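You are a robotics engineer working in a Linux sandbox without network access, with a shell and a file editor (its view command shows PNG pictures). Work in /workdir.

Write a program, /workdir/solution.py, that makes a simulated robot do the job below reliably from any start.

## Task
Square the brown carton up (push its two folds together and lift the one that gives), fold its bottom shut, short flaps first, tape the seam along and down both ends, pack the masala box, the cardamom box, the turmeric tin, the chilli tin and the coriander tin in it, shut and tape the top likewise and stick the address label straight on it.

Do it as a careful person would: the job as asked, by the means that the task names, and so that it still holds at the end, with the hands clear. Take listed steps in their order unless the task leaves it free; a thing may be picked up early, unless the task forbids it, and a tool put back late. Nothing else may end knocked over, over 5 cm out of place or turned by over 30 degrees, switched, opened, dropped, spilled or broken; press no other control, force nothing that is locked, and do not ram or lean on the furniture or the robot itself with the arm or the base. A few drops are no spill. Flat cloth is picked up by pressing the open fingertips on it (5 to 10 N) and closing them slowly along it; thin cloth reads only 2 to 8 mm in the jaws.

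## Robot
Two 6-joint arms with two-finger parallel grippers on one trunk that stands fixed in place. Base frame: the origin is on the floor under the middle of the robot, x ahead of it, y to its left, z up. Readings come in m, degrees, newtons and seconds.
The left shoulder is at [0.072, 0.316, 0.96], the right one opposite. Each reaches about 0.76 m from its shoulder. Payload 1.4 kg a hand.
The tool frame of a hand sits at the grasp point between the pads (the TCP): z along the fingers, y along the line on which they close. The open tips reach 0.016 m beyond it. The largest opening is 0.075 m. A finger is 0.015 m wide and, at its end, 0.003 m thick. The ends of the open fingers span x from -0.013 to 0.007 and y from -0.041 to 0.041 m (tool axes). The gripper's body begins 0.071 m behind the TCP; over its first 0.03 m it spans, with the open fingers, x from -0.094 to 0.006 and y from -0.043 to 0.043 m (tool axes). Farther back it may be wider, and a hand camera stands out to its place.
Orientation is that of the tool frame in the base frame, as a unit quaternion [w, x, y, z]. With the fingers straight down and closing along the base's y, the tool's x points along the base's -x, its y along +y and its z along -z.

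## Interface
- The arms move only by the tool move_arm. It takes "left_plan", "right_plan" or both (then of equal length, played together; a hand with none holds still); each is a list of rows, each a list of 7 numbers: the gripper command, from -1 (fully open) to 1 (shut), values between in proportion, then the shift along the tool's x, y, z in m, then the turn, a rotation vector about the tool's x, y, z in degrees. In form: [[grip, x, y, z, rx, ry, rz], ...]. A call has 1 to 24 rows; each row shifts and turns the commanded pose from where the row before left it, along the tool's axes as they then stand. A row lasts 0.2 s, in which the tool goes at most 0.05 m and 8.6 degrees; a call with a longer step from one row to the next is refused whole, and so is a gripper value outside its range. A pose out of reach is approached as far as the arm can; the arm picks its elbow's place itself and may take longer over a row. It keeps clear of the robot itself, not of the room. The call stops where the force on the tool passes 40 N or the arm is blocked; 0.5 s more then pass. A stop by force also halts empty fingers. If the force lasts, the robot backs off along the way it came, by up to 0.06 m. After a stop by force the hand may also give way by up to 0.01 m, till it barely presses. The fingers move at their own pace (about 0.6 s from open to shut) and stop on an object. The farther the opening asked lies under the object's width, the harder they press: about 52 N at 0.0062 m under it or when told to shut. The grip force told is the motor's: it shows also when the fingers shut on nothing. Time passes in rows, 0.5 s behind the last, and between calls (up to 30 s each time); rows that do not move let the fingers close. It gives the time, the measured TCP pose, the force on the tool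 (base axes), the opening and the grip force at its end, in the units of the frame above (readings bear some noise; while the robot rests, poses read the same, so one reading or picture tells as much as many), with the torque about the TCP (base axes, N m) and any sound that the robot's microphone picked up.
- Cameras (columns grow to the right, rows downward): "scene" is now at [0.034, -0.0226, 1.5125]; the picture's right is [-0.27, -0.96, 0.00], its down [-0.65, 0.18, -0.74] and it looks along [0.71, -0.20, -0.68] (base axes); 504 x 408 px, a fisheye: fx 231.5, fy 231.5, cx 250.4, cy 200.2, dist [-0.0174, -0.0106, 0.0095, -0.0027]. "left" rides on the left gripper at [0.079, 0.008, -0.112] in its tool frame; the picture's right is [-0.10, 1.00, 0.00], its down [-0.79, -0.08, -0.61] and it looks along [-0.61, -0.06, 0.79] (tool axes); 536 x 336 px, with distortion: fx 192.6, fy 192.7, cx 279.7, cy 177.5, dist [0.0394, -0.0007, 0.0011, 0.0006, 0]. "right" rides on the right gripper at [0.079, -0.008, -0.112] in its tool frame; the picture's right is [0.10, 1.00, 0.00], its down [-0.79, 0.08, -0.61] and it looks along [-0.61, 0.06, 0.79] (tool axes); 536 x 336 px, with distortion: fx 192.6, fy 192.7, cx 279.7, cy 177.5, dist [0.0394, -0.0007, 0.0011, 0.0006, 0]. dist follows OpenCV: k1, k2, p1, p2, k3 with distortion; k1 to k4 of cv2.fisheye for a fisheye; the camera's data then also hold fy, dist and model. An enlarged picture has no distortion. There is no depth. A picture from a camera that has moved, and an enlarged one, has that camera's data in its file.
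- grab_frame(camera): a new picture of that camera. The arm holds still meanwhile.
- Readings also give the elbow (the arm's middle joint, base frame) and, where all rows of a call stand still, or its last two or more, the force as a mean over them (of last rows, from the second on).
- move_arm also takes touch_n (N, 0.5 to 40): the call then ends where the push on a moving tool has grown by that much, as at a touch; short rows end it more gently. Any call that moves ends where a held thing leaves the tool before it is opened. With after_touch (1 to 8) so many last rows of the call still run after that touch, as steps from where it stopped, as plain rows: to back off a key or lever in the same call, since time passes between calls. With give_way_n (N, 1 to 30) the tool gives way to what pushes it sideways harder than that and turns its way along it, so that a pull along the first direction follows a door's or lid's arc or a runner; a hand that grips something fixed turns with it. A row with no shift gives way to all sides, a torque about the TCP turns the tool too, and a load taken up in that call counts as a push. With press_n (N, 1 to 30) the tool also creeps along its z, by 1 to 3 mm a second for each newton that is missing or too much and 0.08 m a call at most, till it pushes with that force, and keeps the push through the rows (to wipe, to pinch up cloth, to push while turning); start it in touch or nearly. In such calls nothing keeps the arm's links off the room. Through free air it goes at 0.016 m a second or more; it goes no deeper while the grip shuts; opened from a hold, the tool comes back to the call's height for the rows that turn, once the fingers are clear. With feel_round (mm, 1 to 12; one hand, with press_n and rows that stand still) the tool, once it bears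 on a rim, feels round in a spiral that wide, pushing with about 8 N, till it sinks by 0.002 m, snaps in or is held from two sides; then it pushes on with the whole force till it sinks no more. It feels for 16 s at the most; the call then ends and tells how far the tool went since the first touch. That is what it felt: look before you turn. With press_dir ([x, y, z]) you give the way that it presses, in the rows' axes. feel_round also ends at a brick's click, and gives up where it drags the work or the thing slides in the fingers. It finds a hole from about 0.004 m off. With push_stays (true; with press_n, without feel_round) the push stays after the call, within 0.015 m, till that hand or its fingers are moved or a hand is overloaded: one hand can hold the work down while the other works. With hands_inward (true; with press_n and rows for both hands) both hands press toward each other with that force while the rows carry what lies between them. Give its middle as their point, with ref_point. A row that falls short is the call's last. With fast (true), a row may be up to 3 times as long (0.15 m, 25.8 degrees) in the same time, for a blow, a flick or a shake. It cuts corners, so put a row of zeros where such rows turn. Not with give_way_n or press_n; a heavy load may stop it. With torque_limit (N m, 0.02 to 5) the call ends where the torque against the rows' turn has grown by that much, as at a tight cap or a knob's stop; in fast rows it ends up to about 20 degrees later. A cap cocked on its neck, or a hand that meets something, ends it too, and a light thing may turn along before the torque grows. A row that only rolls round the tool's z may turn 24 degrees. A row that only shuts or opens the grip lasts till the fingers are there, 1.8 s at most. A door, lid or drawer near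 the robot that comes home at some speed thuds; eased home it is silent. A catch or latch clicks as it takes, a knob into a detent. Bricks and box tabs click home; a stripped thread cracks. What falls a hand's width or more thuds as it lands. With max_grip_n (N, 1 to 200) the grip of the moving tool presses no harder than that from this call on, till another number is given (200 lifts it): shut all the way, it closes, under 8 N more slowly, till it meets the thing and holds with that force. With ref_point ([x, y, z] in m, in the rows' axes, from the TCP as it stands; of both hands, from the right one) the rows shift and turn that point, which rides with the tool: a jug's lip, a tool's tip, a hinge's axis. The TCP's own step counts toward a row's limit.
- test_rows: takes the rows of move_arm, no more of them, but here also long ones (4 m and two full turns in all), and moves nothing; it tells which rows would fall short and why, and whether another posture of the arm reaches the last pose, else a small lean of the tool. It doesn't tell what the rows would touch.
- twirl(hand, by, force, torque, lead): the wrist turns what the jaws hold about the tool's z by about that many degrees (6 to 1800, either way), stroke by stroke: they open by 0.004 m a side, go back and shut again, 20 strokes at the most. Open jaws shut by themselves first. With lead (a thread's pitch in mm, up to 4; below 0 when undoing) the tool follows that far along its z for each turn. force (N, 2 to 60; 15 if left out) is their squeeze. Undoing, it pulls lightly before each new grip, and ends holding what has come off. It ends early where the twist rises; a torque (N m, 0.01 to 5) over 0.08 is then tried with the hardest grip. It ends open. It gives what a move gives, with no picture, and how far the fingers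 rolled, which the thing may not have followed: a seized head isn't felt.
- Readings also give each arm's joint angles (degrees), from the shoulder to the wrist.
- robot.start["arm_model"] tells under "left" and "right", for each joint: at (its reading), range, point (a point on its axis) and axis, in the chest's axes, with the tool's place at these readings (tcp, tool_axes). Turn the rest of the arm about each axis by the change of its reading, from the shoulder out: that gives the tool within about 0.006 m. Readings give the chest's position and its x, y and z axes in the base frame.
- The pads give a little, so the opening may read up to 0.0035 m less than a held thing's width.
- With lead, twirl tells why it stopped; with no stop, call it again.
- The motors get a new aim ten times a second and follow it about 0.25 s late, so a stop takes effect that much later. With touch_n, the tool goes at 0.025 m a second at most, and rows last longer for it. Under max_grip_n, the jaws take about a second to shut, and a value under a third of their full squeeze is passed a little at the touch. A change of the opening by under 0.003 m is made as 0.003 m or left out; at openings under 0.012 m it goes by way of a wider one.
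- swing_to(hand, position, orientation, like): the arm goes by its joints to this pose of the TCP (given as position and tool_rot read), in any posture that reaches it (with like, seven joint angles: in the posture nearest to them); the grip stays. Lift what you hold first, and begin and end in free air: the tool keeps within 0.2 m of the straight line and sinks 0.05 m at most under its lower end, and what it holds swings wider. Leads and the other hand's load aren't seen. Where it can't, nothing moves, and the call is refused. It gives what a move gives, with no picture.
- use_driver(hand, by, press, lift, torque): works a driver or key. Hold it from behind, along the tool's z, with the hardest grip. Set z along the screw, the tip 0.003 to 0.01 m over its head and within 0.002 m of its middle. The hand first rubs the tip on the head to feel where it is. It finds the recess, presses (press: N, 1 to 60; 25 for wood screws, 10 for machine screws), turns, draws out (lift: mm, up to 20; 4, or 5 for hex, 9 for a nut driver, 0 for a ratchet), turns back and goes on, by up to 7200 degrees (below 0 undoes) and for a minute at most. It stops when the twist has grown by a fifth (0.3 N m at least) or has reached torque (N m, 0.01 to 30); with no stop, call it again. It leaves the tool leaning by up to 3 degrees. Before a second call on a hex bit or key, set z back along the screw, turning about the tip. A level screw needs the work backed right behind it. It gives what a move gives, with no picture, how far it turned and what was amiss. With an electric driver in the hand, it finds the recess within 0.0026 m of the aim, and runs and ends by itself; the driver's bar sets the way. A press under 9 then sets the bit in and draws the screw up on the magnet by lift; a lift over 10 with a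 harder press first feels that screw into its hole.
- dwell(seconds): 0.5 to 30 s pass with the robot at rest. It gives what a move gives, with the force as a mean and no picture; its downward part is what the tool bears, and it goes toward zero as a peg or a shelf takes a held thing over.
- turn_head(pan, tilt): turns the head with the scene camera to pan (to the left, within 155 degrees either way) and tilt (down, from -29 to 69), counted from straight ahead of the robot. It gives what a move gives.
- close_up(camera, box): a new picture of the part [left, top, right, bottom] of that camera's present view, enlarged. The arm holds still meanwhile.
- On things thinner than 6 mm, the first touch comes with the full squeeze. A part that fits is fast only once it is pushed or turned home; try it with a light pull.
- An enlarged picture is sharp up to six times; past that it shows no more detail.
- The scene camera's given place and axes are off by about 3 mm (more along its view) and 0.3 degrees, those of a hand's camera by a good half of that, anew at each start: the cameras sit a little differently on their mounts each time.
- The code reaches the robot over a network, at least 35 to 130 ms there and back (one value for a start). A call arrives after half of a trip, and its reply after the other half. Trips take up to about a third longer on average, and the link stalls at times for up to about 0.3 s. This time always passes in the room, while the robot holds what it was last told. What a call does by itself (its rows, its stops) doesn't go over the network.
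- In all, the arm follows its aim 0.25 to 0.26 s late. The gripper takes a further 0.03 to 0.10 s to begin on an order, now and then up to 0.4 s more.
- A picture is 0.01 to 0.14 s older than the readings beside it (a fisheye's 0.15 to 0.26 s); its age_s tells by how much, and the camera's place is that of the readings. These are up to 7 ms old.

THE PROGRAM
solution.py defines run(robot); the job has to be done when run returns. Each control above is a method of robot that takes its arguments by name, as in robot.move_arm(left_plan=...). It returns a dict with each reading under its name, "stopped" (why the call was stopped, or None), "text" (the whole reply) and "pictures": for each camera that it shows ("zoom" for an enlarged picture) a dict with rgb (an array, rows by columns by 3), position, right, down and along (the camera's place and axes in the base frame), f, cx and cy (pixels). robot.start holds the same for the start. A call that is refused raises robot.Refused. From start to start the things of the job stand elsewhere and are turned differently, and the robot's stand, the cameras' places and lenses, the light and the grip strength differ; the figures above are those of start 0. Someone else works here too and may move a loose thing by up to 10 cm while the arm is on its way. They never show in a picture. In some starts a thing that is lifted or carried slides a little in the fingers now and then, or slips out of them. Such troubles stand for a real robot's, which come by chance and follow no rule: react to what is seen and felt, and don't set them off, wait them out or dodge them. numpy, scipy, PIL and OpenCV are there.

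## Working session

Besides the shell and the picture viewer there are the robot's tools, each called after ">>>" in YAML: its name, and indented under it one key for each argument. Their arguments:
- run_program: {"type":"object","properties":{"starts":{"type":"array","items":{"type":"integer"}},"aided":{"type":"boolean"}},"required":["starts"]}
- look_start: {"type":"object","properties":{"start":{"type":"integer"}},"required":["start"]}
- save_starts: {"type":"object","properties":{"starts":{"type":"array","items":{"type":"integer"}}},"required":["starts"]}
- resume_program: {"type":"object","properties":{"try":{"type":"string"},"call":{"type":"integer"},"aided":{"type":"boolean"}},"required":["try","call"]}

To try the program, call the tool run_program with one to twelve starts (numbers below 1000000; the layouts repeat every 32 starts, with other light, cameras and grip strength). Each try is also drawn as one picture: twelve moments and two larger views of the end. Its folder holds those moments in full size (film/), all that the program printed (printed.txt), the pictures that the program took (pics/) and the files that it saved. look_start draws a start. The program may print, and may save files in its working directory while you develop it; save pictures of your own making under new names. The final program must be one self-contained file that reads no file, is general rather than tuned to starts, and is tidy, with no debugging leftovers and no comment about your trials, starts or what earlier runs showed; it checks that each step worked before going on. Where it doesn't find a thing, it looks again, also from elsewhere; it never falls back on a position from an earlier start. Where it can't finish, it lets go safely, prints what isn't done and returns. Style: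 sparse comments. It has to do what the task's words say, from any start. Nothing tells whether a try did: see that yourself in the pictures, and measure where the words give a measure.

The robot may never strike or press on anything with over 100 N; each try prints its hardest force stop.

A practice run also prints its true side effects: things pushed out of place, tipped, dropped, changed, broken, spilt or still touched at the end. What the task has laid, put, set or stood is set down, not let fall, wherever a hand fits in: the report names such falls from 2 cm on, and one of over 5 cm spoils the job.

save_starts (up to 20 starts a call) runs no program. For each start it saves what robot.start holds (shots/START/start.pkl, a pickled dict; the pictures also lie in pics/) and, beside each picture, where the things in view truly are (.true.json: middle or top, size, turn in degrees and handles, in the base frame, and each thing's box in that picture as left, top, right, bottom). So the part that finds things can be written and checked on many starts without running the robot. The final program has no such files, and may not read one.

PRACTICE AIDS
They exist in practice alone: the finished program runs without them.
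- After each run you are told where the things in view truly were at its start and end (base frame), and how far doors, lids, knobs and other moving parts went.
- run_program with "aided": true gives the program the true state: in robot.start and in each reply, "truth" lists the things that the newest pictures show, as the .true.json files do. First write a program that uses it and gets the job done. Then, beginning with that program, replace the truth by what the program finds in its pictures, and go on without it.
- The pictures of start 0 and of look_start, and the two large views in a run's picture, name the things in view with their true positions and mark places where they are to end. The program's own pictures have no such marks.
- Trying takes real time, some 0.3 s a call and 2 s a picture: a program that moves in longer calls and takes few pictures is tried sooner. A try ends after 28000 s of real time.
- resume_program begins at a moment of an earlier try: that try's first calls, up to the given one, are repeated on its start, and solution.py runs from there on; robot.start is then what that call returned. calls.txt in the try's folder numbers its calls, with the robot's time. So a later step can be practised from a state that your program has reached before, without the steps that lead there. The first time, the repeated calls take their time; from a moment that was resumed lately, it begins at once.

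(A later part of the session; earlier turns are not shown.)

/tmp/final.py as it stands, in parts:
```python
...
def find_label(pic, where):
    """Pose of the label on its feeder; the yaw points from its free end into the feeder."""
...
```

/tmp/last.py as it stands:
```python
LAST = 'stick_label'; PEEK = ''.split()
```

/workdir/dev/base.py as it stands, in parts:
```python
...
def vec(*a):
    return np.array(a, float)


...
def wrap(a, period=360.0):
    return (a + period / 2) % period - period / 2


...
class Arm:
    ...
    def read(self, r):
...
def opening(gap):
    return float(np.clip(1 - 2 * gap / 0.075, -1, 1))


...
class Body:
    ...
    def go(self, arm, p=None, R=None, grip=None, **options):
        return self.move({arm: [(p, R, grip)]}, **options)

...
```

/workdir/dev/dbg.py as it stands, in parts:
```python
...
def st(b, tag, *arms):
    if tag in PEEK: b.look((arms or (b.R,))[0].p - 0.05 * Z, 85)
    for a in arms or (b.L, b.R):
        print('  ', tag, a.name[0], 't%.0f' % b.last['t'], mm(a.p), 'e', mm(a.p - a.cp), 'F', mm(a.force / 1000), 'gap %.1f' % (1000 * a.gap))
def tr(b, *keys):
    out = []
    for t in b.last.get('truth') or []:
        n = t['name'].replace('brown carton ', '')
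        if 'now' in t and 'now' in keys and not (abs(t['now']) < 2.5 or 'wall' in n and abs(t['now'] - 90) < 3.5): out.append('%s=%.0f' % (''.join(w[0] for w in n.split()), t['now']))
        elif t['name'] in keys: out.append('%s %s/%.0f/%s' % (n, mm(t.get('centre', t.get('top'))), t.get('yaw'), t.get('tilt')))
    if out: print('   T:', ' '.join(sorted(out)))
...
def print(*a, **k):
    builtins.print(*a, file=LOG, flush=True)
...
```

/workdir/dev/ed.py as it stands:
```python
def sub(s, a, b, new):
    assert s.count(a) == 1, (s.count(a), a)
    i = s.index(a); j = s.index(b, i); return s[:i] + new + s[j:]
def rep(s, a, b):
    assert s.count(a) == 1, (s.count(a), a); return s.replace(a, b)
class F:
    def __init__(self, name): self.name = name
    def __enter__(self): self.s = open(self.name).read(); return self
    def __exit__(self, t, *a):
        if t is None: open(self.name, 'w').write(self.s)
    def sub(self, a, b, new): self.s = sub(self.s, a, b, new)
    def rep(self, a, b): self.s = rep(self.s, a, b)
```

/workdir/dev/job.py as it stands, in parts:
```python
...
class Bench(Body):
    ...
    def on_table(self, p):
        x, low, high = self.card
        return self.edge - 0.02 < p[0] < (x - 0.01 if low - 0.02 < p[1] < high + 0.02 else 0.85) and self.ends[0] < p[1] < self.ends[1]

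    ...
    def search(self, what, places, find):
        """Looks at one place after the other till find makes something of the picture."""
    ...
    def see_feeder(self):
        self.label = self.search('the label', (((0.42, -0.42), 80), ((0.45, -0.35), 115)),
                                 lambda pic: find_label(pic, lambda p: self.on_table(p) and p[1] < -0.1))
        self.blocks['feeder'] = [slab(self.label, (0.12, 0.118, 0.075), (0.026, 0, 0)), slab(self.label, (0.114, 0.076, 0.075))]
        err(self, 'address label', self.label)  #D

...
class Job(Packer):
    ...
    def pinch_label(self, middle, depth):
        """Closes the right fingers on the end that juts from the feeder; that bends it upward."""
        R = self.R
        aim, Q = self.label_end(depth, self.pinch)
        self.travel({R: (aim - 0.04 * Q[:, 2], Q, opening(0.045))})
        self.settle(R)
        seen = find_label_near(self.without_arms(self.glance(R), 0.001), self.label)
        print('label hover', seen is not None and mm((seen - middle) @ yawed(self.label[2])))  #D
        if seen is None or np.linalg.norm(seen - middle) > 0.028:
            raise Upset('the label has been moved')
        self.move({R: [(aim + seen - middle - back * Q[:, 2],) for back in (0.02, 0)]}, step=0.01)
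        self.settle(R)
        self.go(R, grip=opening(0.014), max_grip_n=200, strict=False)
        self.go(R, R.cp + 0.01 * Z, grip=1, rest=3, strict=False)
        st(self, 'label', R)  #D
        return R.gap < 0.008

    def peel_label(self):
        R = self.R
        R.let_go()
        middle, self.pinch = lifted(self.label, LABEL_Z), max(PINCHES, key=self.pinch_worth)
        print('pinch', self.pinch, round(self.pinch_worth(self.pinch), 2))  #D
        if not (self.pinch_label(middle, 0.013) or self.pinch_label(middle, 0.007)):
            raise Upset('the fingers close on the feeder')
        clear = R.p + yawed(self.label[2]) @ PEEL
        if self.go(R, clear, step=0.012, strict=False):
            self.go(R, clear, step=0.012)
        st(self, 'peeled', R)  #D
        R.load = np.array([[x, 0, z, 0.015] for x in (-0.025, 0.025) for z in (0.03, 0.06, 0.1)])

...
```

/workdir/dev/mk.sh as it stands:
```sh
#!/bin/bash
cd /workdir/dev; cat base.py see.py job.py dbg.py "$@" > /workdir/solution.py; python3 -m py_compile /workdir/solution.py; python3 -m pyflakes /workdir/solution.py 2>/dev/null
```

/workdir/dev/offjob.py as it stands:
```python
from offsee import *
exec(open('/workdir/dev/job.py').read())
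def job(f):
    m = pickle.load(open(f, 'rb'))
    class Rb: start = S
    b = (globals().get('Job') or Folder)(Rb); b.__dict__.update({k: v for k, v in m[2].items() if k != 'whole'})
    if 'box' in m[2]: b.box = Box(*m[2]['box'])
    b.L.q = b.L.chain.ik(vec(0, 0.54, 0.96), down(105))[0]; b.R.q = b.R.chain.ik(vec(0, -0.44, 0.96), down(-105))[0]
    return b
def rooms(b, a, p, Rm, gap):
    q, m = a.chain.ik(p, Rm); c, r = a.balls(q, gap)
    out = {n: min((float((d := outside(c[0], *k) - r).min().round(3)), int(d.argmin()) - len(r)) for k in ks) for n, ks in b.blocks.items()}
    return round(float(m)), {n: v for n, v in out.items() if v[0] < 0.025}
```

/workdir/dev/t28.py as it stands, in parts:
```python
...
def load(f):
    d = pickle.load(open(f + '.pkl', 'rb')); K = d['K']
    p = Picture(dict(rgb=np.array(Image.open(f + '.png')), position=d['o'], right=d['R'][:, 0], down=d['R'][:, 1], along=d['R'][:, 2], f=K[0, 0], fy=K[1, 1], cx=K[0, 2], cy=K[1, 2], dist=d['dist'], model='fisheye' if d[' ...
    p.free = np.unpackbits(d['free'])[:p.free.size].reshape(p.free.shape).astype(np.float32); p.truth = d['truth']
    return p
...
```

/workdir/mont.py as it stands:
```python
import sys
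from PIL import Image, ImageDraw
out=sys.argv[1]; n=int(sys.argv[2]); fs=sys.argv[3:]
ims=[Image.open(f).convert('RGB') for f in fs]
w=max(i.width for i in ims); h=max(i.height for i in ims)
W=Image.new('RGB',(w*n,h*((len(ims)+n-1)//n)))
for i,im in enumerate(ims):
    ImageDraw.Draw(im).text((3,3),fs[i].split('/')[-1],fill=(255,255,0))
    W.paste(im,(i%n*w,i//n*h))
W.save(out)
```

```bash
cd /workdir; ./sm2 155 | cut -c1-700; grep -A60 '^== turn_box' runs/155_start413/log.txt | cut -c1-220 | head -50
```

```text
## 155_start408 =stick_label@712
## 155_start409 =shut_bottom@244; TIGHT route right [ 0.034 -0.009 -0.009] take_gun; =stick_label@697
## 155_start410 =stick_label@691
## 155_start411 =shut_bottom@255; TIGHT route right [ 0.035 -0.012 -0.012] take_gun; UPSET lay_tape the carton has slid away; AGAIN the seam is not taped; =stick_label@787
## 155_start412 =shut_bottom@248; [t=603.3] heard: thud; UPSET lay_tape 7 (right hand): the held thing left the tool; AGAIN the seam is not taped; AGAIN the tape gun is not in its place; =spread_flaps@456; [t=1118.6] heard: thud; UPSET pack_one 10 (left hand): the held thing left the tool; AGAIN the chilli tin is not in its place in the carton; =stick_label@777
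## 155_start413 =spread_flaps@417; AGAIN the masala box is not in its place in the carton; UPSET pack_one 1 (left hand): the held thing left the tool; AGAIN the turmeric tin is not in its place in the carton; UPSET pack_one 6 (left hand): the held thing left the tool; AGAIN the turmeric tin is not in its place in the carton; UPSET pack_one 2 (left hand): the held thing left the tool; =shut_top@595; UPSET lay_tape 3 (right hand): the held thing left the tool; AGAIN the seam is not taped; =turn_box@710; UPSET lay_label the label is not in the hand; AGAIN the label is not on the carton; UPSET lay_label the label has been moved; AGAIN the label is not on the carton; UPSET lay_label the label has
## 155_start414 =shut_bottom@282; [t=767.6] right hand out of reach, : row 1 (row 1: the arm can't take that pose from this posture; short by 0.0 m and 3.0 de; UPSET lay_tape right hand out of reach,; =tape_seam@361; POSTURE upside down; =stick_label@785
## 155_start415 =spread_flaps@384; UPSET pack_one the chilli tin has been moved; AGAIN the chilli tin is not in its place in the carton; =stick_label@726
## 155_start416 =spread_flaps@368; UPSET pack_one 2 (left hand): the held thing left the tool; AGAIN the chilli tin is not in its place in the carton; =turn_box@641; [t=1341.2] STOP 3 (right hand): force at 44 N; =stick_label@693
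## 155_start417 =pack@500; AGAIN moved; =shut_top@556; AGAIN the seam is not taped; =stick_label@809
## 155_start418 =return_gun@677; [t=1535.7] right hand out of reach, : row 9 (row 9: joint 4 at its end (1 is at the shoulder); short by 0.007 m and 3.0 degr; =stick_label@748
## 155_start419 UPSET the turmeric tin has been moved; =shut_bottom@266; UPSET lay_tape the tape gun has slid in the fingers; AGAIN the seam is not taped; =stick_label@765
== turn_box @710 t=1515 cpu=133
pinch (30, 30, -1) 0.42
label hover -3,-3,2
   label r t1536 241,-375,841 e 0,-2,2 F 0,1,-2 gap 0.0
   peeled r t1538 205,-362,933 e 2,-2,1 F 0,0,-2 gap 0.0
held label [  0.042  -0.02  -14.4  ] 0.0
   T: address label 304,-400,815/-110/1
UPSET lay_label the label is not in the hand
seen box 455,-3 212,0,90,90,90,90 err 3,1 0.3 90
label -232,-161 -12.8 1.0
   T: address label 304,-400,815/-110/1 brown carton 411,61,792/32/90
AGAIN the label is not on the carton
pinch (30, 38, 1) -1.85
label hover False
UPSET lay_label the label has been moved
seen box 455,-3 213,0,90,90,90,90 err 3,1 0.5 90
label -232,-164 -17.2 1.0
   T: address label 304,-400,815/-110/1 brown carton 411,61,792/32/90
AGAIN the label is not on the carton
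pinch (30, 38, 1) -1.96
label hover False
UPSET lay_label the label has been moved
seen box 455,-3 212,0,90,90,90,90 err 3,1 0.3 90
label -232,-161 -12.8 1.0
   T: address label 304,-400,815/-110/1 brown carton 411,61,792/32/90
AGAIN the label is not on the carton
pinch (30, 38, 1) -1.97
label hover -15,-12,33
UPSET lay_label the label has been moved
seen box 455,-3 212,0,90,90,90,90 err 3,1 0.3 90
label -232,-161 -12.8 1.0
   T: address label 304,-400,815/-110/1 brown carton 411,61,792/32/90
AGAIN the label is not on the carton
pinch (30, 38, 1) -1.96
   [t=1635.7] right hand out of reach, approached as far as the arm can: row 20 (row 20: joint 4 at its end (1 is at the shoulder); short by 0.005 m and 2.0 degrees)
label hover False
UPSET lay_label the label has been moved
seen box 455,-3 212,0,90,90,90,90 err 3,1 0.3 90
label -232,-161 -12.8 1.0
   T: address label 304,-400,815/-110/1 brown carton 411,61,792/32/90
AGAIN the label is not on the carton
FAILED stick_label the label is not on the carton
   T: brown carton 411,61,792/32/90
```

```bash
cd /workdir; ls runs/155_start413/p[0-9]*.png | tail -20 | sed 's/.*\///' | tr '\n' ' '; grep "^pinch" runs/155_*/log.txt runs/151_*/log.txt runs/150_*/log.txt| sed 's/runs\///; s/\/log.txt//' | tr '\n' ';'; sed -n '/^def find_label(/,/^def find_flat/p; /^def find_label_near/,/^def label_shape/p' dev/see.py; grep -n "^LABEL" dev/see.py; grep "address label" runs/155_start413/log.txt | head -3
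```

```text
p095_take_gun.png p096_see_gun.png p097_see_box.png p098_see_feeder.png p099_pinch_label.png p100_aim_label.png p101_see_box.png p102_see_feeder.png p103_pinch_label.png p104_see_box.png p105_see_feeder.png p106_pinch_label.png p107_see_box.png p108_see_feeder.png p109_pinch_label.png p110_see_box.png p111_see_feeder.png p112_pinch_label.png p113_see_box.png p114_stages.png 155_start408:pinch (45, -15, 1) 0.98;155_start409:pinch (45, 0, 1) 1.05;155_start410:pinch (45, 0, 1) 1.05;155_start411:pinch (45, 15, 1) 0.98;155_start412:pinch (45, 0, 1) 1.05;155_start413:pinch (30, 30, -1) 0.42;155_start413:pinch (30, 38, 1) -1.85;155_start413:pinch (30, 38, 1) -1.96;155_start413:pinch (30, 38, 1) -1.97;155_start413:pinch (30, 38, 1) -1.96;155_start414:pinch (45, 15, 1) 0.98;155_start415:pinch (45, 0, 1) 1.05;155_start416:pinch (45, 0, 1) 1.05;155_start417:pinch (45, 0, 1) 1.05;155_start418:pinch (45, 0, 1) 1.05;155_start419:pinch (45, 0, 1) 1.05;151_start167:pinch (45, 0, 1) 1.05;151_start168:pinch (45, 0, 1) 1.05;151_start171:pinch (45, 0, 1) 0.99;151_start172:pinch (45, 0, 1) 1.05;151_start174:pinch (45, 0, 1) 1.05;151_start175:pinch (45, 0, 1) 1.05;151_start176:pinch (45, 0, 1) 1.05;151_start177:pinch (45, 0, 1) 1.05;151_start198:pinch (45, 0, 1) 1.05;151_start222:pinch (45, 15, 1) 0.98;150_start154:pinch (45, 0, 1) 1.05;150_start155:pinch (45, 15, 1) 0.98;150_start157:pinch (30, 30, -1) 0.42;150_start159:pinch (45, 0, 1) 1.05;150_start160:pinch (45, 0, 1) 1.05;150_start161:pinch (45, 0, 1) 1.05;150_start163:pinch (45, 0, 1) 1.05;150_start165:pinch (45, 0, 1) 1.05;150_start166:pinch (45, 0, 1) 1.05;150_start194:pinch (45, 0, 1) 1.05;def find_label(pic, where):
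    """Pose of the label on its feeder; the yaw points from its free end into the feeder."""
    white = (pic.val > 0.5) & (pic.sat < 0.2)
    dark = (pic.val < 0.32) & (pic.sat < 0.3)
    score = cv2.morphologyEx(white.astype(np.uint8), cv2.MORPH_CLOSE, np.ones((5, 5), np.uint8)) * 1.5 - 0.5
    guesses = [(*p[:2], a) for area, p in pic.blobs(white, LABEL_Z) if 0.003 < area < 0.012 and where(p) for a in range(0, 180, 10)]
    if guesses:
        pose = pic.fit(score, lambda x: placed([CORNERS * LABEL], x, LABEL_Z), guesses, (0.006, 0.006, 4))
        if pic.share(score, placed([CORNERS * LABEL], pose, LABEL_Z)) > 0.5:
            ends = [pic.share(dark, placed([CORNERS * (0.02, 0.1, 0) + s * 0.072 * X], pose, LABEL_Z)) for s in (1, -1)]
            return vec(*pose[:2], wrap(pose[2] + 180 * (ends[1] > ends[0] + 0.2 or pose[2] > 90 and ends[0] < ends[1] + 0.2)))


FLAT = [CORNERS * (HEIGHT + 2 * FLAP, LENGTH + WIDTH - 0.002, 0.004) + 0.006 * Z]


def find_flat(pic, where):
def find_label_near(pic, near):
    """Middle of the label at close range, where its size tells how far off it is."""
    score = 2.0 * cv2.morphologyEx(((pic.val > 0.36) & (pic.sat < 0.18)).astype(np.uint8), cv2.MORPH_CLOSE, np.ones((9, 9), np.uint8)) - 1
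    middle = lifted(near, LABEL_Z)

    def shape(x):
        return [placed([CORNERS * LABEL], x, LABEL_Z)[0] + x[3] * unit(middle - pic.o)]

    x = pic.fit(score, shape, [(*near, 0)], (0.006, 0.006, 4, 0.01))
    if pic.share(score, shape(x)) > 0.75 and abs(wrap(x[2] - near[2])) < 12:
        return shape(x)[0].mean(0)


def label_shape(edge, yaw):
8:LABEL = vec(0.114, 0.076, 0.0)
9:LABEL_Z = TABLE + 0.075
   T: address label 304,-400,815/-110/1
   T: address label 304,-400,815/-110/1 brown carton 411,61,792/32/90
   T: address label 304,-400,815/-110/1 brown carton 411,61,792/32/90
```

```bash
cd /workdir; P=runs/155_start413; python3 mont.py /tmp/m.png 3 $P/p098_see_feeder.png $P/p099_pinch_label.png $P/p102_see_feeder.png; cd dev; cat t28.py | head -30; python3 - <<'EOF'
exec(open('/workdir/dev/t28.py').read().split("if __name__")[0])
EOF
```

```text
from offjob import *
from PIL import Image
def load(f):
    d = pickle.load(open(f + '.pkl', 'rb')); K = d['K']
    p = Picture(dict(rgb=np.array(Image.open(f + '.png')), position=d['o'], right=d['R'][:, 0], down=d['R'][:, 1], along=d['R'][:, 2], f=K[0, 0], fy=K[1, 1], cx=K[0, 2], cy=K[1, 2], dist=d['dist'], model='fisheye' if d['fisheye'] else 'pin'), d['blue'])
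    p.free = np.unpackbits(d['free'])[:p.free.size].reshape(p.free.shape).astype(np.float32); p.truth = d['truth']
    return p
if __name__ == '__main__':
  ims = []
  for f in sorted(glob.glob('/workdir/runs/068*/p*_see_box.png')):
    whole = load(f.rsplit('/', 1)[0] + '/p001_stages'); pic = load(f[:-4])
    x, low, high = find_table(whole)[3]
    m = whole.mask([CORNERS * (0.12, high - low, 0.3) + (x + 0.06, (low + high) / 2, TABLE + 0.15)]) & (whole.card() > 0.1)
    m[whole.on_plane(np.stack(np.meshgrid(np.arange(504), np.arange(408)), -1), TABLE)[..., 0] < x] = 0
    pic.ignore(whole, cv2.dilate(m, np.ones((3, 3), np.uint8)))
    t0 = time.time(); pose = find_box(pic, vec(*BENCH), UPSIDE_RIM, (0, 0, 0, 0)); print(f, pose, time.time() - t0)
    im = (pic.rgb * (0.5 + 0.5 * pic.free[..., None])).astype(np.uint8)
    if pose is not None: draw(im, pic, box_shape(pose, UPSIDE_RIM))
    ims.append(im)
  Image.fromarray(np.hstack(ims)).save('/tmp/a.png')
```

View /tmp/m.png

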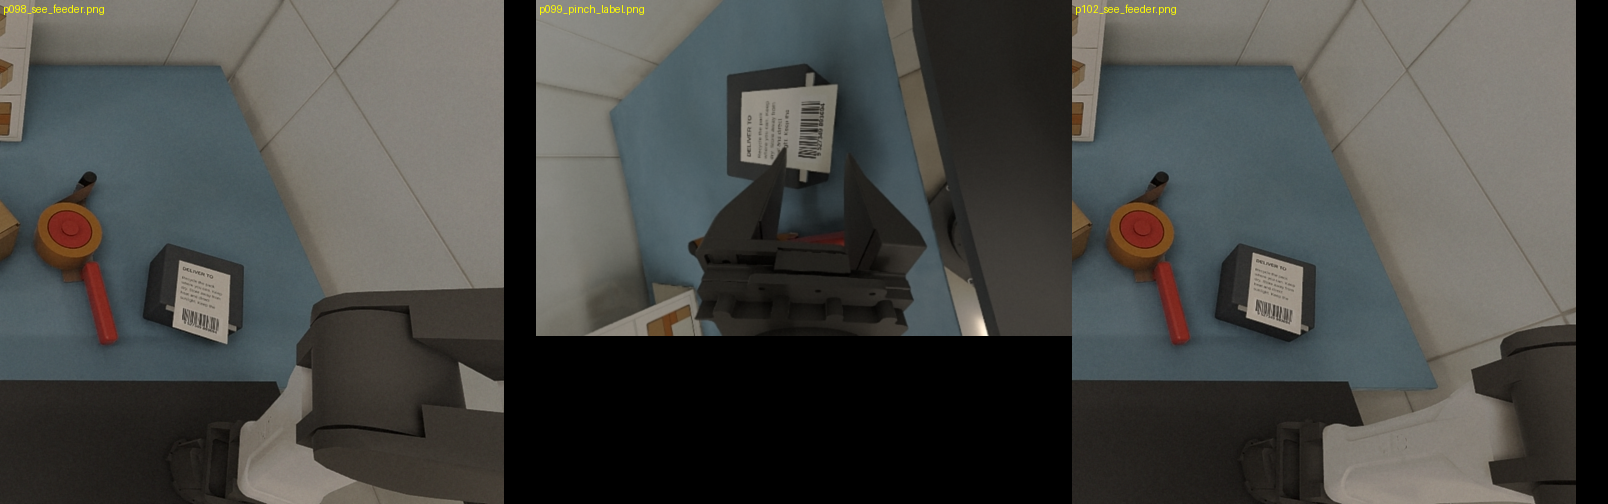

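```bash
cd /workdir/dev; cat > t102.py <<'EOF'
from t28 import *
for f in sorted(glob.glob('/workdir/runs/155_start413/p*_see_feeder.png')):
    pic = load(f[:-4]); print(f[-20:], find_label(pic, lambda p: p[1] < -0.1 and p[0] > 0.15 and p[1] > -0.6))
EOF
python3 t102.py; for s in 240 243 245 246 248; do grep -m2 "T: address label" /workdir/runs/153_start$s/log.txt | tr '\n' ' '; grep -m1 "address label" /workdir/runs/153_start$s/log.txt; done; cat dbg.py | head -70; cat e1.py; ls /workdir/runs/155_start413/mark*; sed -n 710,722p /workdir/runs/155_start413/calls.txt
```

```text
/p004_see_feeder.png [  0.29   -0.395 -20.35 ]
/p098_see_feeder.png [  0.29   -0.395 -20.175]
/p102_see_feeder.png [  0.303  -0.401 161.05 ]
/p105_see_feeder.png [  0.303  -0.401 159.85 ]
/p108_see_feeder.png [  0.303  -0.401 159.65 ]
/p111_see_feeder.png [  0.304  -0.401 160.   ]
   T: address label 597,-450,815/-130/0    T: address label 597,-450,815/-130/0 brown carton 406,74,792/24/90    T: address label 597,-450,815/-130/0
   T: address label 499,-419,815/-62/0    T: address label 499,-419,815/-62/0 brown carton 419,68,792/26/90    T: address label 499,-419,815/-62/0
   T: address label 324,-372,815/-89/0    T: address label 324,-372,815/-89/0 brown carton 384,74,792/33/90    T: address label 324,-372,815/-89/0
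   T: address label 501,-397,815/-103/0    T: address label 501,-397,815/-103/0 brown carton 403,75,792/32/90    T: address label 501,-397,815/-103/0
   T: address label 270,-523,815/-62/0    T: address label 270,-523,815/-62/0 brown carton 402,55,792/26/90    T: address label 270,-523,815/-62/0

# ---- development helpers ----
from PIL import Image
import pickle, time, glob, sys
np.set_printoptions(precision=4, suppress=True, linewidth=200)
NPIC = [0]
def shot(b, v, reply=None):
    NPIC[0] += 1
    f = sys._getframe(2); names = []
    while f and len(names) < 1:
        if f.f_code.co_name not in ('search', 'find', '<lambda>', 'look', 'glance'): names.append(f.f_code.co_name)
        f = f.f_back
    name = 'p%03d_%s' % (NPIC[0], names[0])
    Image.fromarray(v.rgb).save(name + '.png')
    if reply and reply.get('truth'): b.last['truth'] = reply['truth']
    d = {k: getattr(v, k) for k in ('o', 'R', 'K', 'fisheye', 'dist', 'blue')}
    d.update(truth=reply and reply.get('truth'), q=(b.L.q, b.R.q), gap=(b.L.gap, b.R.gap), free=np.packbits(v.free > 0))
    pickle.dump(d, open(name + '.pkl', 'wb'))
PEEK = (); ZEROS = None; MARK = '/workdir/runs/*/mark_*.pkl'
def st(b, tag, *arms):
    if tag in PEEK: b.look((arms or (b.R,))[0].p - 0.05 * Z, 85)
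    for a in arms or (b.L, b.R):
        print('  ', tag, a.name[0], 't%.0f' % b.last['t'], mm(a.p), 'e', mm(a.p - a.cp), 'F', mm(a.force / 1000), 'gap %.1f' % (1000 * a.gap))
def tr(b, *keys):
    out = []
    for t in b.last.get('truth') or []:
        n = t['name'].replace('brown carton ', '')
        if 'now' in t and 'now' in keys and not (abs(t['now']) < 2.5 or 'wall' in n and abs(t['now'] - 90) < 3.5): out.append('%s=%.0f' % (''.join(w[0] for w in n.split()), t['now']))
        elif t['name'] in keys: out.append('%s %s/%.0f/%s' % (n, mm(t.get('centre', t.get('top'))), t.get('yaw'), t.get('tilt')))
    if out: print('   T:', ' '.join(sorted(out)))
def thing(b, name):
    for t in b.last.get('truth') or []:
        if t['name'] == name: return t
def err(b, name, pose):
    t = thing(b, name if name not in ('flat', 'tube', 'box') else 'brown carton'); more = ''
    if not t: return print('seen', name, np.round(pose, 3)) if 'gun' not in name else None
    c, yaw = np.array(t['centre']), t['yaw']
    if name in ('flat', 'tube'):
        yaw += 90; c = c - 0.075 * yawed(yaw) @ Y
        w = thing(b, 'brown carton left wall') or thing(b, 'brown carton right wall'); more = w and w['now']
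    if name == 'address label': yaw += 90
    if name == 'box':
        d = min((s * 0.0765 * yawed(yaw - pose[3]) @ Y for s in (1, -1)), key=lambda d: np.linalg.norm((c + d)[:2] - pose[:2])); c = c + d; more = t['tilt']
    e = (1000 * (pose[:2] - c[:2])).round()
    if name not in ('box', 'tube', 'flat'):
        if np.abs(e).max() < 5.5 and ('tin' in name or abs(wrap(pose[2] - yaw, 180)) < 6): return
    print('seen', name, mm(pose[:2]), mm(pose[2:] / 1000), 'err', mm(e / 1000), round(wrap(pose[2] - yaw, 180), 1), more)
def truebox(b):
    t = thing(b, 'brown carton')
    if not t: return b.box
    c = np.array(t['centre']); k = min((t['yaw'], t['yaw'] + 180), key=lambda a: abs(wrap(a - b.box.yaw)))
    n = yawed(k - 90) @ X
    c = min((c + s * 0.0765 * n for s in (1, -1)), key=lambda p: np.linalg.norm((p - b.box.c)[:2]))
    return Box(*c[:2], k, b.box.c[2])
def gunerr(b):
    g = thing(b, 'red tape gun')
    if not g: return ''
    c, h = np.array(g['centre']), np.array(g['handles'][0])
    ec, eh = c - b.on_gun(vec(0, 0, 0.029)), h - b.on_gun(vec(-0.0927, -0.0178, 0.029))
    e = ec + 1.5 * (ec - eh)
    return 'err ' + mm(b.box.local(b.box.c + e)) + ' true ' + mm(truebox(b).local(b.on_gun(ROLLER) + e))
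def gunseen(b):
    t = thing(b, 'red tape gun'); p, G = gun_frame(b.gun)
    if t:
        e = (p + G @ (0, 0, 0.029) - t['centre'], p + G @ (-0.0927, -0.0178, 0.029) - t['handles'][0])
        if np.abs(e).max() > 0.006 or len(b.gun) > 3: print('seen gun', b.gun.round(3), 'err', mm(e[0]), mm(e[1]), 'tilt', t.get('tilt'), round(np.degrees(np.arccos(G[2, 2]))))
def mm(v): return ','.join('%d' % round(1000 * x) for x in v)
def intrue(b, name, s, w):
    t = thing(b, name)
    if t: print('   inside', name, mm(truebox(b).local(np.array(t['centre'])) - (s, w, -0.077)), round(wrap(t['yaw'] - b.box.yaw, 180)), t.get('tilt'))
ALL = ['survey', 'square', 'park_gun', 'stand_tube', 'crease_flaps', 'shut_short', 'shut_bottom', 'tape_seam', 'turn_over', 'spread_flaps', 'pack', 'shut_top', 'tape_seam2', 'return_gun', 'turn_box', 'stick_label']
def run(robot):
    stages(Job(robot), ALL, LAST)
/workdir/runs/155_start413/mark_028_survey.pkl
/workdir/runs/155_start413/mark_107_square.pkl
/workdir/runs/155_start413/mark_125_park_gun.pkl
/workdir/runs/155_start413/mark_141_stand_tube.pkl
/workdir/runs/155_start413/mark_193_crease_flaps.pkl
/workdir/runs/155_start413/mark_235_shut_short.pkl
/workdir/runs/155_start413/mark_274_shut_bottom.pkl
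/workdir/runs/155_start413/mark_349_tape_seam.pkl
/workdir/runs/155_start413/mark_384_turn_over.pkl
/workdir/runs/155_start413/mark_417_spread_flaps.pkl
/workdir/runs/155_start413/mark_551_pack.pkl
/workdir/runs/155_start413/mark_595_shut_top.pkl
/workdir/runs/155_start413/mark_683_tape_seam2.pkl
/workdir/runs/155_start413/mark_698_return_gun.pkl
/workdir/runs/155_start413/mark_710_turn_box.pkl
710 1515.1 s move_arm
711 1515.2 s close_up
712 1521.3 s move_arm
713 1526.6 s move_arm
714 1527.6 s move_arm
715 1528.6 s move_arm
716 1528.6 s grab_frame
717 1530.2 s move_arm
718 1531.2 s move_arm
719 1532.1 s move_arm
720 1533.1 s move_arm
721 1534.1 s move_arm
722 1535.5 s move_arm
```

```bash
cd /workdir/dev; python3 - <<'EOF'
from ed import *
with F('job.py') as f:
    f.rep("""        self.label = self.search('the label', (((0.42, -0.42), 80), ((0.45, -0.35), 115)),
                                 lambda pic: find_label(pic, lambda p: self.on_table(p) and p[1] < -0.1))
""", """        seen = self.search('the label', (((0.42, -0.42), 80), ((0.45, -0.35), 115)),
                           lambda pic: find_label(pic, lambda p: self.on_table(p) and p[1] < -0.1))
        self.label = seen if self.label is None else vec(*seen[:2], self.label[2] + wrap(seen[2] - self.label[2], 180))
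""")
    f.rep("        if not (self.pinch_label(middle, 0.013) or self.pinch_label(middle, 0.007)):", "        if not any(self.pinch_label(middle, depth) for depth in (0.013, 0.007, 0.002)):")
    f.rep("        self.go(R, grip=opening(0.014), max_grip_n=200, strict=False)\n", "        st(self, 'atlabel', R), tr(self, 'address label')  #D\n        self.go(R, grip=opening(0.014), max_grip_n=200, strict=False)\n        st(self, 'closing', R), tr(self, 'address label')  #D\n")
    f.rep("st(self, 'label', R)  #D", "st(self, 'label', R), tr(self, 'address label')  #D")
    f.rep("st(self, 'peeled', R)  #D", "st(self, 'peeled', R), tr(self, 'address label')  #D")
EOF
./upto stick_label 'atlabel closing label peeled'; sed -n 70,130p dbg.py
```

```text
    if t: print('   inside', name, mm(truebox(b).local(np.array(t['centre'])) - (s, w, -0.077)), round(wrap(t['yaw'] - b.box.yaw, 180)), t.get('tilt'))
_take = Body.take
_KNOWN = ('stopped', 'text', 'truth', 'pictures', 'chest', 'head pan', '_position', '_tool_rot', '_contact_force', '_mean force', '_wrist_torque', '_finger_gap', '_gripper_force', '_joint angles', '_elbow', 'joints allow', 'stops so far')
def _logtake(self, r):
    for k in r:
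        if k != 't' and not any(s in k for s in _KNOWN) and not (k == 'heard' and set(r[k].split(', ')) == {'rip'}): print('   [t=%s] %s: %s' % (r.get('t'), k, r[k]))
    if r.get('stopped'): print('   [t=%s] STOP %s' % (r.get('t'), r['stopped'].split(';')[0].split('(the read')[0]))
    return _take(self, r)
Body.take = _logtake
_route = Body.route
def _logroute(self, arm, goal, gap, **k):
    self.lack = 0, 0
    way = _route(self, arm, goal, gap, **k)
    if self.lack[0] > 0.007: print('   LACK route', arm.name, mm(self.lack[:1]), sys._getframe(2).f_code.co_name)
    Q = np.vstack([np.linspace(a, b, 2 + int(np.abs(b - a).max() / 0.07)) for a, b in zip(way, way[1:])])
    r = self.room(arm, Q, gap)
    if r.min() < min(r[0], r[-1], 0.015) - 0.006 or r[-1] < -0.004: print('   TIGHT route', arm.name, r[[0, r.argmin(), -1]].round(3), sys._getframe(2).f_code.co_name)
    return way
Body.route = _logroute
class Counted:
    def __init__(self, robot): self.__dict__.update(real=robot, n=0)
    def __getattr__(self, k):
        v = getattr(self.real, k)
        if k in ('start', 'Refused'): return v
        def call(*a, **kw):
            self.n += 1
            return v(*a, **kw)
        return call
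def _key(b): return np.r_[b.last['t'] * 0.002, b.last['left_position'], b.last['right_position']]
def mark(b, name):
    b.go(b.R)
    d = {k: v for k, v in b.__dict__.items() if k not in ('robot', 'L', 'R', 'last', 'whole', 'box', 'picture')}
    d['whole'] = {k: getattr(b.whole, k) for k in ('o', 'R', 'K', 'fisheye', 'dist', 'blue', 'rgb')}
    if getattr(b, 'box', None): d['box'] = (*b.box.c[:2], b.box.yaw, b.box.c[2])
    arms = [{k: getattr(x, k) for k in ('cp', 'cR', 'sent', 'trim', 'twist', 'grip', 'load', 'zeros')} for x in (b.L, b.R)]
    pickle.dump((_key(b), name, d, arms, b.robot.n), open('mark_%03d_%s.pkl' % (b.robot.n, name), 'wb'))
    print('== %s @%d t=%.0f cpu=%.0f' % (name, b.robot.n, b.last['t'], time.process_time()))
def resume(b):
    b.robot = Counted(b.robot)
    if b.last['t'] < 0.5: return None
    best = min(((np.abs(m[0] - _key(b)).sum(), i, m) for i, m in enumerate(pickle.load(open(f, 'rb')) for f in sorted(glob.glob(MARK))[::-1][:500])), key=lambda k: (round(k[0], 3), k[1]))
    _, name, d, arms, b.robot.n = best[2]
    w = Picture.__new__(Picture); w.__dict__.update(d['whole']); d['whole'] = w
    if 'box' in d: d['box'] = Box(*d['box'])
    d['blocks']['trunk'] = b.blocks['trunk']
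    if 'box' in d and d['box'].c[2] < 0.87: d['box'].c[2] = RIM
    d['goods'] = {n: np.r_[p, 0][:4] for n, p in d['goods'].items()}
    b.__dict__.update(d); b.note_card(*b.card)
    for x, s in zip((b.L, b.R), arms):
        x.__dict__.update(s)
        if 'zeros' in s: x.rezero(x.zeros); x.read(b.last)
        elif ZEROS: x.rezero(np.radians(ZEROS[x.name])); x.read(b.last); x.cp, x.cR = x.sent = x.truly(*x.sent)
    if '*' not in MARK: b.L.resync(); b.R.resync()
    print('resumed after', name, round(best[0], 4))
    if name in ('crease_flaps', 'shut_short'):
        b.see_box(b.box.c[2], tuple(b.flaps)); b.true_tube(tuple(b.flaps))
    return name
import builtins
LOG = open('log.txt', 'w')
def print(*a, **k):
    builtins.print(*a, file=LOG, flush=True)
```

>>> resume_program:
  try: "155_start413"
  call: 710
  aided: true

```text
start 413: the program ran to its end; ended at 1621 s after 62 calls; force stops 0; side effects: none; picture: runs/156_start413/film.png
truly, at the start (base frame, m): brown carton middle [0.298, 0.12, 0.742], turned -76.0 degrees; masala box middle [0.3, 0.31, 0.758], turned 92.0 degrees; brown carton inside top [0.255, 0.109, 0.818], turned -76.0 degrees; cardamom box middle [0.491, 0.519, 0.758], turned 115.0 degrees; turmeric tin middle [0.254, 0.464, 0.76], turned -127.0 degrees; chilli tin middle [0.347, 0.406, 0.76], turned 68.0 degrees; coriander tin middle [0.534, 0.29, 0.76], turned -107.0 degrees; brown carton back bottom flap middle [0.249, -0.047, 0.751], turned to 0.0 degrees (shut 90.0, open 0.0); brown carton back wall middle [0.335, -0.025, 0.751], turned to 178.0 degrees (shut 90.0, open 0.0); brown carton front bottom flap middle [0.212, 0.098, 0.742], turned to 0.0 degrees (shut 90.0, open 0.0); brown carton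 left bottom flap middle [0.207, 0.133, 0.748], turned to 0.0 degrees (shut 90.0, open 0.0); brown carton left wall middle [0.289, 0.154, 0.748], turned to 2.0 degrees (shut 90.0, open 0.0); brown carton back top flap middle [0.421, -0.003, 0.751], turned to 0.0 degrees (shut 90.0, open 0.0); brown carton front top flap middle [0.384, 0.142, 0.742], turned to 0.0 degrees (shut 90.0, open 0.0); brown carton left top flap middle [0.372, 0.175, 0.748], turned to 0.0 degrees (shut 90.0, open 0.0); red tape gun middle [0.388, -0.231, 0.769], turned 2.0 degrees
truly, at the end (base frame, m): brown carton middle [0.411, 0.061, 0.792], turned 32.0 degrees; masala box middle [0.517, 0.0, 0.765], turned 32.0 degrees; brown carton inside top [0.452, -0.004, 0.748], turned 32.0 degrees; cardamom box middle [0.483, 0.057, 0.765], turned 33.0 degrees; turmeric tin middle [0.413, -0.081, 0.768], turned -147.0 degrees; chilli tin middle [0.366, -0.02, 0.768], turned 79.0 degrees; coriander tin middle [0.424, -0.025, 0.767], turned -46.0 degrees; address label middle [0.467, -0.022, 0.845], turned -59.0 degrees; label feeder middle [0.315, -0.403, 0.777], turned -110.0 degrees
truly, parts that move: brown carton back bottom flap turns from 90 (shut) to 0 (open) degrees: 0 at the start, -19.3 to 90.5 on the way, 90 at the end; brown carton back wall turns from 90 (shut) to 0 (open) degrees: 178 at the start, 45 to 178 on the way, 92.5 at the end; brown carton front bottom flap turns from 90 (shut) to 0 (open) degrees: 0 at the start, -4.3 to 90.4 on the way, 90 at the end; brown carton left bottom flap turns from 90 (shut) to 0 (open) degrees: 0 at the start, 0 to 172 on the way, 89.7 at the end; brown carton left wall turns from 90 (shut) to 0 (open) degrees: 2 at the start, 2 to 135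 on the way, 87.5 at the end; brown carton back top flap turns from 90 (shut) to 0 (open) degrees: 0 at the start, -81.4 to 90.3 on the way, 90.3 at the end; brown carton front top flap turns from 90 (shut) to 0 (open) degrees: 0 at the start, -73.3 to 90.3 on the way, 90.3 at the end; brown carton left top flap turns from 90 (shut) to 0 (open) degrees: 0 at the start, -73.9 to 113.2 on the way, 90 at the end
```

```bash
cd /workdir; cut -c1-200 runs/156_start413/log.txt; ls runs/156_start413/p0*.png | sed 's/.*\///' | tr '\n' ' '; P=runs/156_start413; python3 mont.py /tmp/m.png 4 $P/p003* $P/p004* $P/p005* $P/p006* 2>/dev/null || python3 mont.py /tmp/m.png 4 $P/p003*.png $P/p004*.png $P/p005*.png $P/p006*.png
```

```text
resumed after turn_box 0.0005
pinch (30, 30, -1) 0.42
label hover -3,-4,2
   atlabel r t1534 242,-372,828 e 2,0,-1 F 0,0,-1 gap 45.3
   T: address label 290,-395,815/-110/0
   closing r t1535 240,-373,831 e -1,-1,2 F -2,5,3 gap 14.3
   T: address label 291,-395,819/-110/0
   label r t1537 247,-379,848 e 6,-6,9 F 1,1,3 gap 1.5
   T: address label 298,-400,830/-109/0
   peeled r t1540 213,-366,939 e 3,-1,1 F 0,0,-3 gap 0.6
   T: address label 238,-378,884/-109/66
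held label [-0.004  0.002  3.15 ] 0.5901161707886657
   T: address label 475,-10,920/-56/45
held label [0.002 0.002 1.05 ] 0.5159579028304756
   T: address label 479,-9,923/-58/45
   dab l t1565 473,7,859 e 2,-6,13 F -6,6,19 gap 30.1
seen box 455,-3 212,0,90,90,90,90 err 3,1 0.3 90
label 1,-22 -1.5 0.98
   T: address label 466,-22,845/-59/0 brown carton 411,61,792/32/90
   dab l t1596 419,-26,859 e 3,-6,13 F -5,4,23 gap 29.8
   dab l t1603 449,-6,858 e 2,-5,12 F -4,6,24 gap 29.8
   dab l t1612 481,15,859 e 2,-3,13 F -8,5,16 gap 29.8
seen box 455,-3 212,0,90,90,90,90 err 3,1 0.3 90
label 1,-22 -1.8 0.98
   T: address label 467,-22,845/-59/0 brown carton 411,61,792/32/90
== stick_label @772 t=1621 cpu=6
p001_see_feeder.png p002_pinch_label.png p003_st.png p004_st.png p005_st.png p006_st.png p007_aim_label.png p008_aim_label.png p009_see_box.png p010_see_box.png 
```

View /tmp/m.png

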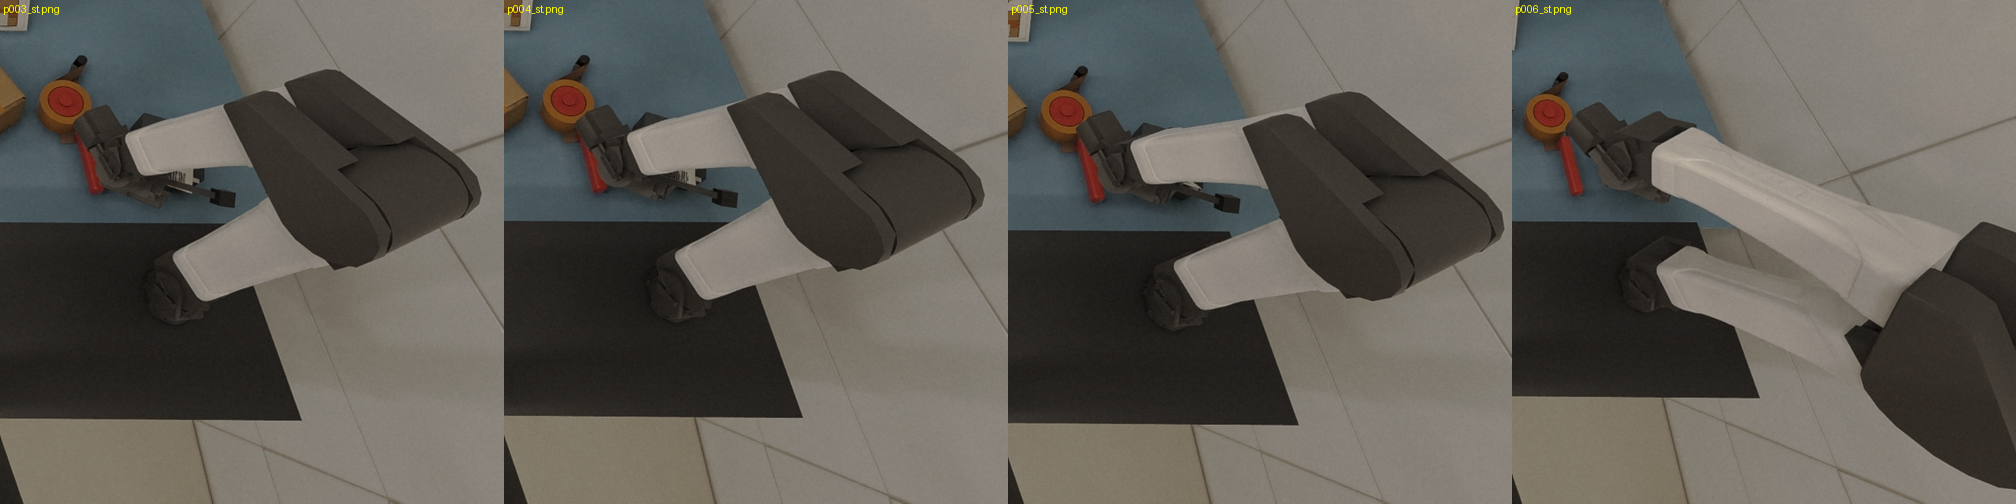

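```bash
cd /workdir; for f in runs/1{48,50,51,55}_*/log.txt; do grep -A3 "^pinch" $f | head -4 | sed 's/label hover/h/; s/label r t[0-9]* [-0-9,]*//; s/peeled r t[0-9]* [-0-9,]*.*gap/P/' | tr -s ' ' | tr '\n' ' '; echo; done | grep . | sort | cut -c1-110
```

```text
pinch (30, 30, -1) 0.42 h -3,-3,2  e 0,-2,2 F 0,1,-2 gap 0.0  P 0.0 
pinch (30, 30, -1) 0.42 h -3,-5,4  e 7,-8,12 F -1,5,6 gap 0.2  P 0.2 
pinch (45, -15, 1) 0.98 h 2,3,-2  e 4,2,7 F -3,0,5 gap 0.3  P 0.3 
pinch (45, 0, 1) 0.99 h -4,2,-1  e 5,2,6 F -5,-2,6 gap 0.3  P 0.3 
pinch (45, 0, 1) 1.05 h -1,-2,-3  e 8,-4,9 F -6,2,7 gap 0.1  P 0.1 
pinch (45, 0, 1) 1.05 h -1,0,-1  [t=1341.2] STOP stopped in row 3 (right hand): the force on the tool passed i
pinch (45, 0, 1) 1.05 h -1,0,-3  e 6,0,9 F -2,-1,3 gap 0.0  P 0.0 
pinch (45, 0, 1) 1.05 h -1,1,-3  e 8,-2,6 F 2,-1,-2 gap 0.2  P 0.2 
pinch (45, 0, 1) 1.05 h -1,3,-2  e 6,0,7 F -5,-2,5 gap 0.2  P 0.2 
pinch (45, 0, 1) 1.05 h -1,7,-4  e 4,3,7 F -3,-2,6 gap 0.0  P 0.0 
pinch (45, 0, 1) 1.05 h -11,3,1  e 7,-1,7 F -4,-1,5 gap 0.0  P 0.0 
pinch (45, 0, 1) 1.05 h -2,-1,-3  e 9,-4,8 F 1,-1,0 gap 0.3  P 0.3 
pinch (45, 0, 1) 1.05 h -2,-4,-1  e 8,-2,7 F -2,-2,3 gap 0.4  P 0.4 
pinch (45, 0, 1) 1.05 h -2,3,-1  e 8,-3,6 F 0,-1,1 gap 0.3  P 0.3 
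pinch (45, 0, 1) 1.05 h -2,3,-2  e 8,1,7 F -1,-1,3 gap 0.1  P 0.1 
pinch (45, 0, 1) 1.05 h -2,4,0  e 9,-2,8 F 2,0,-2 gap 0.4  P 0.4 
pinch (45, 0, 1) 1.05 h -2,5,-3  e 7,-2,9 F 1,-1,0 gap 0.0  P 0.0 
pinch (45, 0, 1) 1.05 h -3,0,-3  e 6,0,8 F 1,-1,1 gap 0.1  P 0.1 
pinch (45, 0, 1) 1.05 h -3,3,2  e 2,3,6 F -4,-3,5 gap 0.1  P 0.1 
pinch (45, 0, 1) 1.05 h -3,3,2  e 6,-1,6 F -3,-1,2 gap 0.0  P 0.0 
pinch (45, 0, 1) 1.05 h -4,0,-1  e 8,0,8 F 0,0,0 gap 0.0  P 0.0 
pinch (45, 0, 1) 1.05 h -4,2,-2  e 6,0,7 F 0,-1,2 gap 0.0  P 0.0 
pinch (45, 0, 1) 1.05 h -4,2,2  e 5,2,7 F -1,-1,2 gap 0.0  P 0.0 
pinch (45, 0, 1) 1.05 h -4,7,-2  e 8,-2,7 F -1,-1,2 gap 0.3  P 0.3 
pinch (45, 0, 1) 1.05 h -5,0,-1  e 9,-4,7 F 1,-2,1 gap 0.2  P 0.2 
pinch (45, 0, 1) 1.05 h -5,1,2  e 8,-4,4 F 1,-1,-1 gap 0.1  P 0.1 
pinch (45, 0, 1) 1.05 h -6,-4,1  e 8,-2,7 F 0,0,2 gap 0.0  P 0.0 
pinch (45, 0, 1) 1.05 h -6,1,-1  e 8,-1,9 F -1,1,3 gap 0.2  P 0.2 
pinch (45, 0, 1) 1.05 h -6,1,2  e 6,-3,6 F 2,-1,-2 gap 0.1  P 0.1 
pinch (45, 0, 1) 1.05 h -7,7,-2  e 4,3,8 F -5,-2,7 gap 0.0  P 0.0 
pinch (45, 0, 1) 1.05 h 0,-1,-1  e 5,-1,6 F 1,-1,-1 gap 0.4  P 0.4 
pinch (45, 0, 1) 1.05 h 0,0,-2  e 6,-4,8 F 0,0,-1 gap 0.1  P 0.1 
pinch (45, 0, 1) 1.05 h 0,0,-3  e 0,0,2 F 0,-1,-3 gap 0.0  P 0.0 
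pinch (45, 0, 1) 1.05 h 0,5,-4  e 5,-1,8 F -1,-1,2 gap 0.3  P 0.3 
pinch (45, 0, 1) 1.05 h 0,7,0  e 6,-1,6 F 1,-1,1 gap 0.0  P 0.0 
pinch (45, 0, 1) 1.05 h 1,-1,-5  e 7,0,8 F -4,-3,5 gap 0.3  P 0.3 
pinch (45, 0, 1) 1.05 h 3,1,-4  e 6,-3,6 F 0,0,-1 gap 0.2  P 0.2 
pinch (45, 0, 1) 1.05 h 3,3,1  e 4,-1,5 F -4,-2,4 gap 0.0  P 0.0 
pinch (45, 15, 1) 0.98 h -2,0,-3  e 9,-4,8 F 1,-1,0 gap 0.2  P 0.2 
pinch (45, 15, 1) 0.98 h -4,-1,-2  e 6,-3,9 F 1,-1,-1 gap 0.3  P 0.3 
pinch (45, 15, 1) 0.98 h -4,4,3  e 6,1,6 F -1,-2,1 gap 0.3  P 0.3 
pinch (45, 15, 1) 0.98 h 0,8,0  e 5,3,7 F -2,-3,2 gap 0.2  P 0.2 
```

```bash
cd /workdir; sed -n 722,740p runs/155_start413/calls.txt | tr '\n' ';'; cd dev; echo "LAST = 'stick_label'; PEEK = 'atlabel closing label peeled'.split(); MARK='/workdir/runs/155_start413/mark_710_turn_box.pkl'" > /tmp/last.py; ./mk.sh e1.py /tmp/last.py
```

```text
722 1535.5 s move_arm;723 1538.0 s move_arm;724 1542.3 s move_arm;725 1543.3 s move_arm;726 1544.2 s move_arm;727 1544.3 s close_up;728 1545.6 s move_arm;729 1551.3 s move_arm;730 1556.5 s move_arm;731 1556.6 s close_up;732 1557.1 s close_up;733 1562.4 s move_arm;734 1566.9 s move_arm;735 1567.9 s move_arm;736 1568.9 s move_arm;737 1569.0 s grab_frame;738 1570.1 s move_arm;739 1575.1 s move_arm;740 1579.5 s move_arm;
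```

>>> resume_program:
  try: "155_start413"
  call: 730
  aided: true

```text
start 413: the program ran to its end; ended at 1655 s after 57 calls; force stops 0; side effects: none; picture: runs/157_start413/film.png
truly, at the start (base frame, m): brown carton middle [0.298, 0.12, 0.742], turned -76.0 degrees; masala box middle [0.3, 0.31, 0.758], turned 92.0 degrees; brown carton inside top [0.255, 0.109, 0.818], turned -76.0 degrees; cardamom box middle [0.491, 0.519, 0.758], turned 115.0 degrees; turmeric tin middle [0.254, 0.464, 0.76], turned -127.0 degrees; chilli tin middle [0.347, 0.406, 0.76], turned 68.0 degrees; coriander tin middle [0.534, 0.29, 0.76], turned -107.0 degrees; brown carton back bottom flap middle [0.249, -0.047, 0.751], turned to 0.0 degrees (shut 90.0, open 0.0); brown carton back wall middle [0.335, -0.025, 0.751], turned to 178.0 degrees (shut 90.0, open 0.0); brown carton front bottom flap middle [0.212, 0.098, 0.742], turned to 0.0 degrees (shut 90.0, open 0.0); brown carton left bottom flap middle [0.207, 0.133, 0.748], turned to 0.0 degrees (shut 90.0, open 0.0); brown carton left wall middle [0.289, 0.154, 0.748], turned to 2.0 degrees (shut 90.0, open 0.0); brown carton back top flap middle [0.421, -0.003, 0.751], turned to 0.0 degrees (shut 90.0, open 0.0); brown carton front top flap middle [0.384, 0.142, 0.742], turned to 0.0 degrees (shut 90.0, open 0.0); brown carton left top flap middle [0.372, 0.175, 0.748], turned to 0.0 degrees (shut 90.0, open 0.0); red tape gun middle [0.388, -0.231, 0.769], turned 2.0 degrees
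truly, at the end (base frame, m): brown carton middle [0.411, 0.061, 0.792], turned 32.0 degrees; address label middle [0.464, -0.017, 0.845], turned -57.0 degrees; label feeder middle [0.315, -0.404, 0.777], turned -109.0 degrees
truly, parts that move: brown carton back bottom flap turns from 90 (shut) to 0 (open) degrees: 0 at the start, 0 to 0 on the way, 0 at the end; brown carton back wall turns from 90 (shut) to 0 (open) degrees: 178 at the start, 92.5 to 178 on the way, 92.5 at the end; brown carton front bottom flap turns from 90 (shut) to 0 (open) degrees: 0 at the start, 0 to 0 on the way, 0 at the end; brown carton left bottom flap turns from 90 (shut) to 0 (open) degrees: 0 at the start, 0 to 0 on the way, 0 at the end; brown carton left wall turns from 90 (shut) to 0 (open) degrees: 2 at the start, 2 to 87.5 on the way, 87.5 at the end; brown carton back top flap turns from 90 (shut) to 0 (open) degrees: 0 at the start, 0 to 90.3 on the way, 90.3 at the end; brown carton front top flap turns from 90 (shut) to 0 (open) degrees: 0 at the start, 0 to 90.3 on the way, 90.3 at the end; brown carton left top flap turns from 90 (shut) to 0 (open) degrees: 0 at the start, 0 to 90 on the way, 90 at the end
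```

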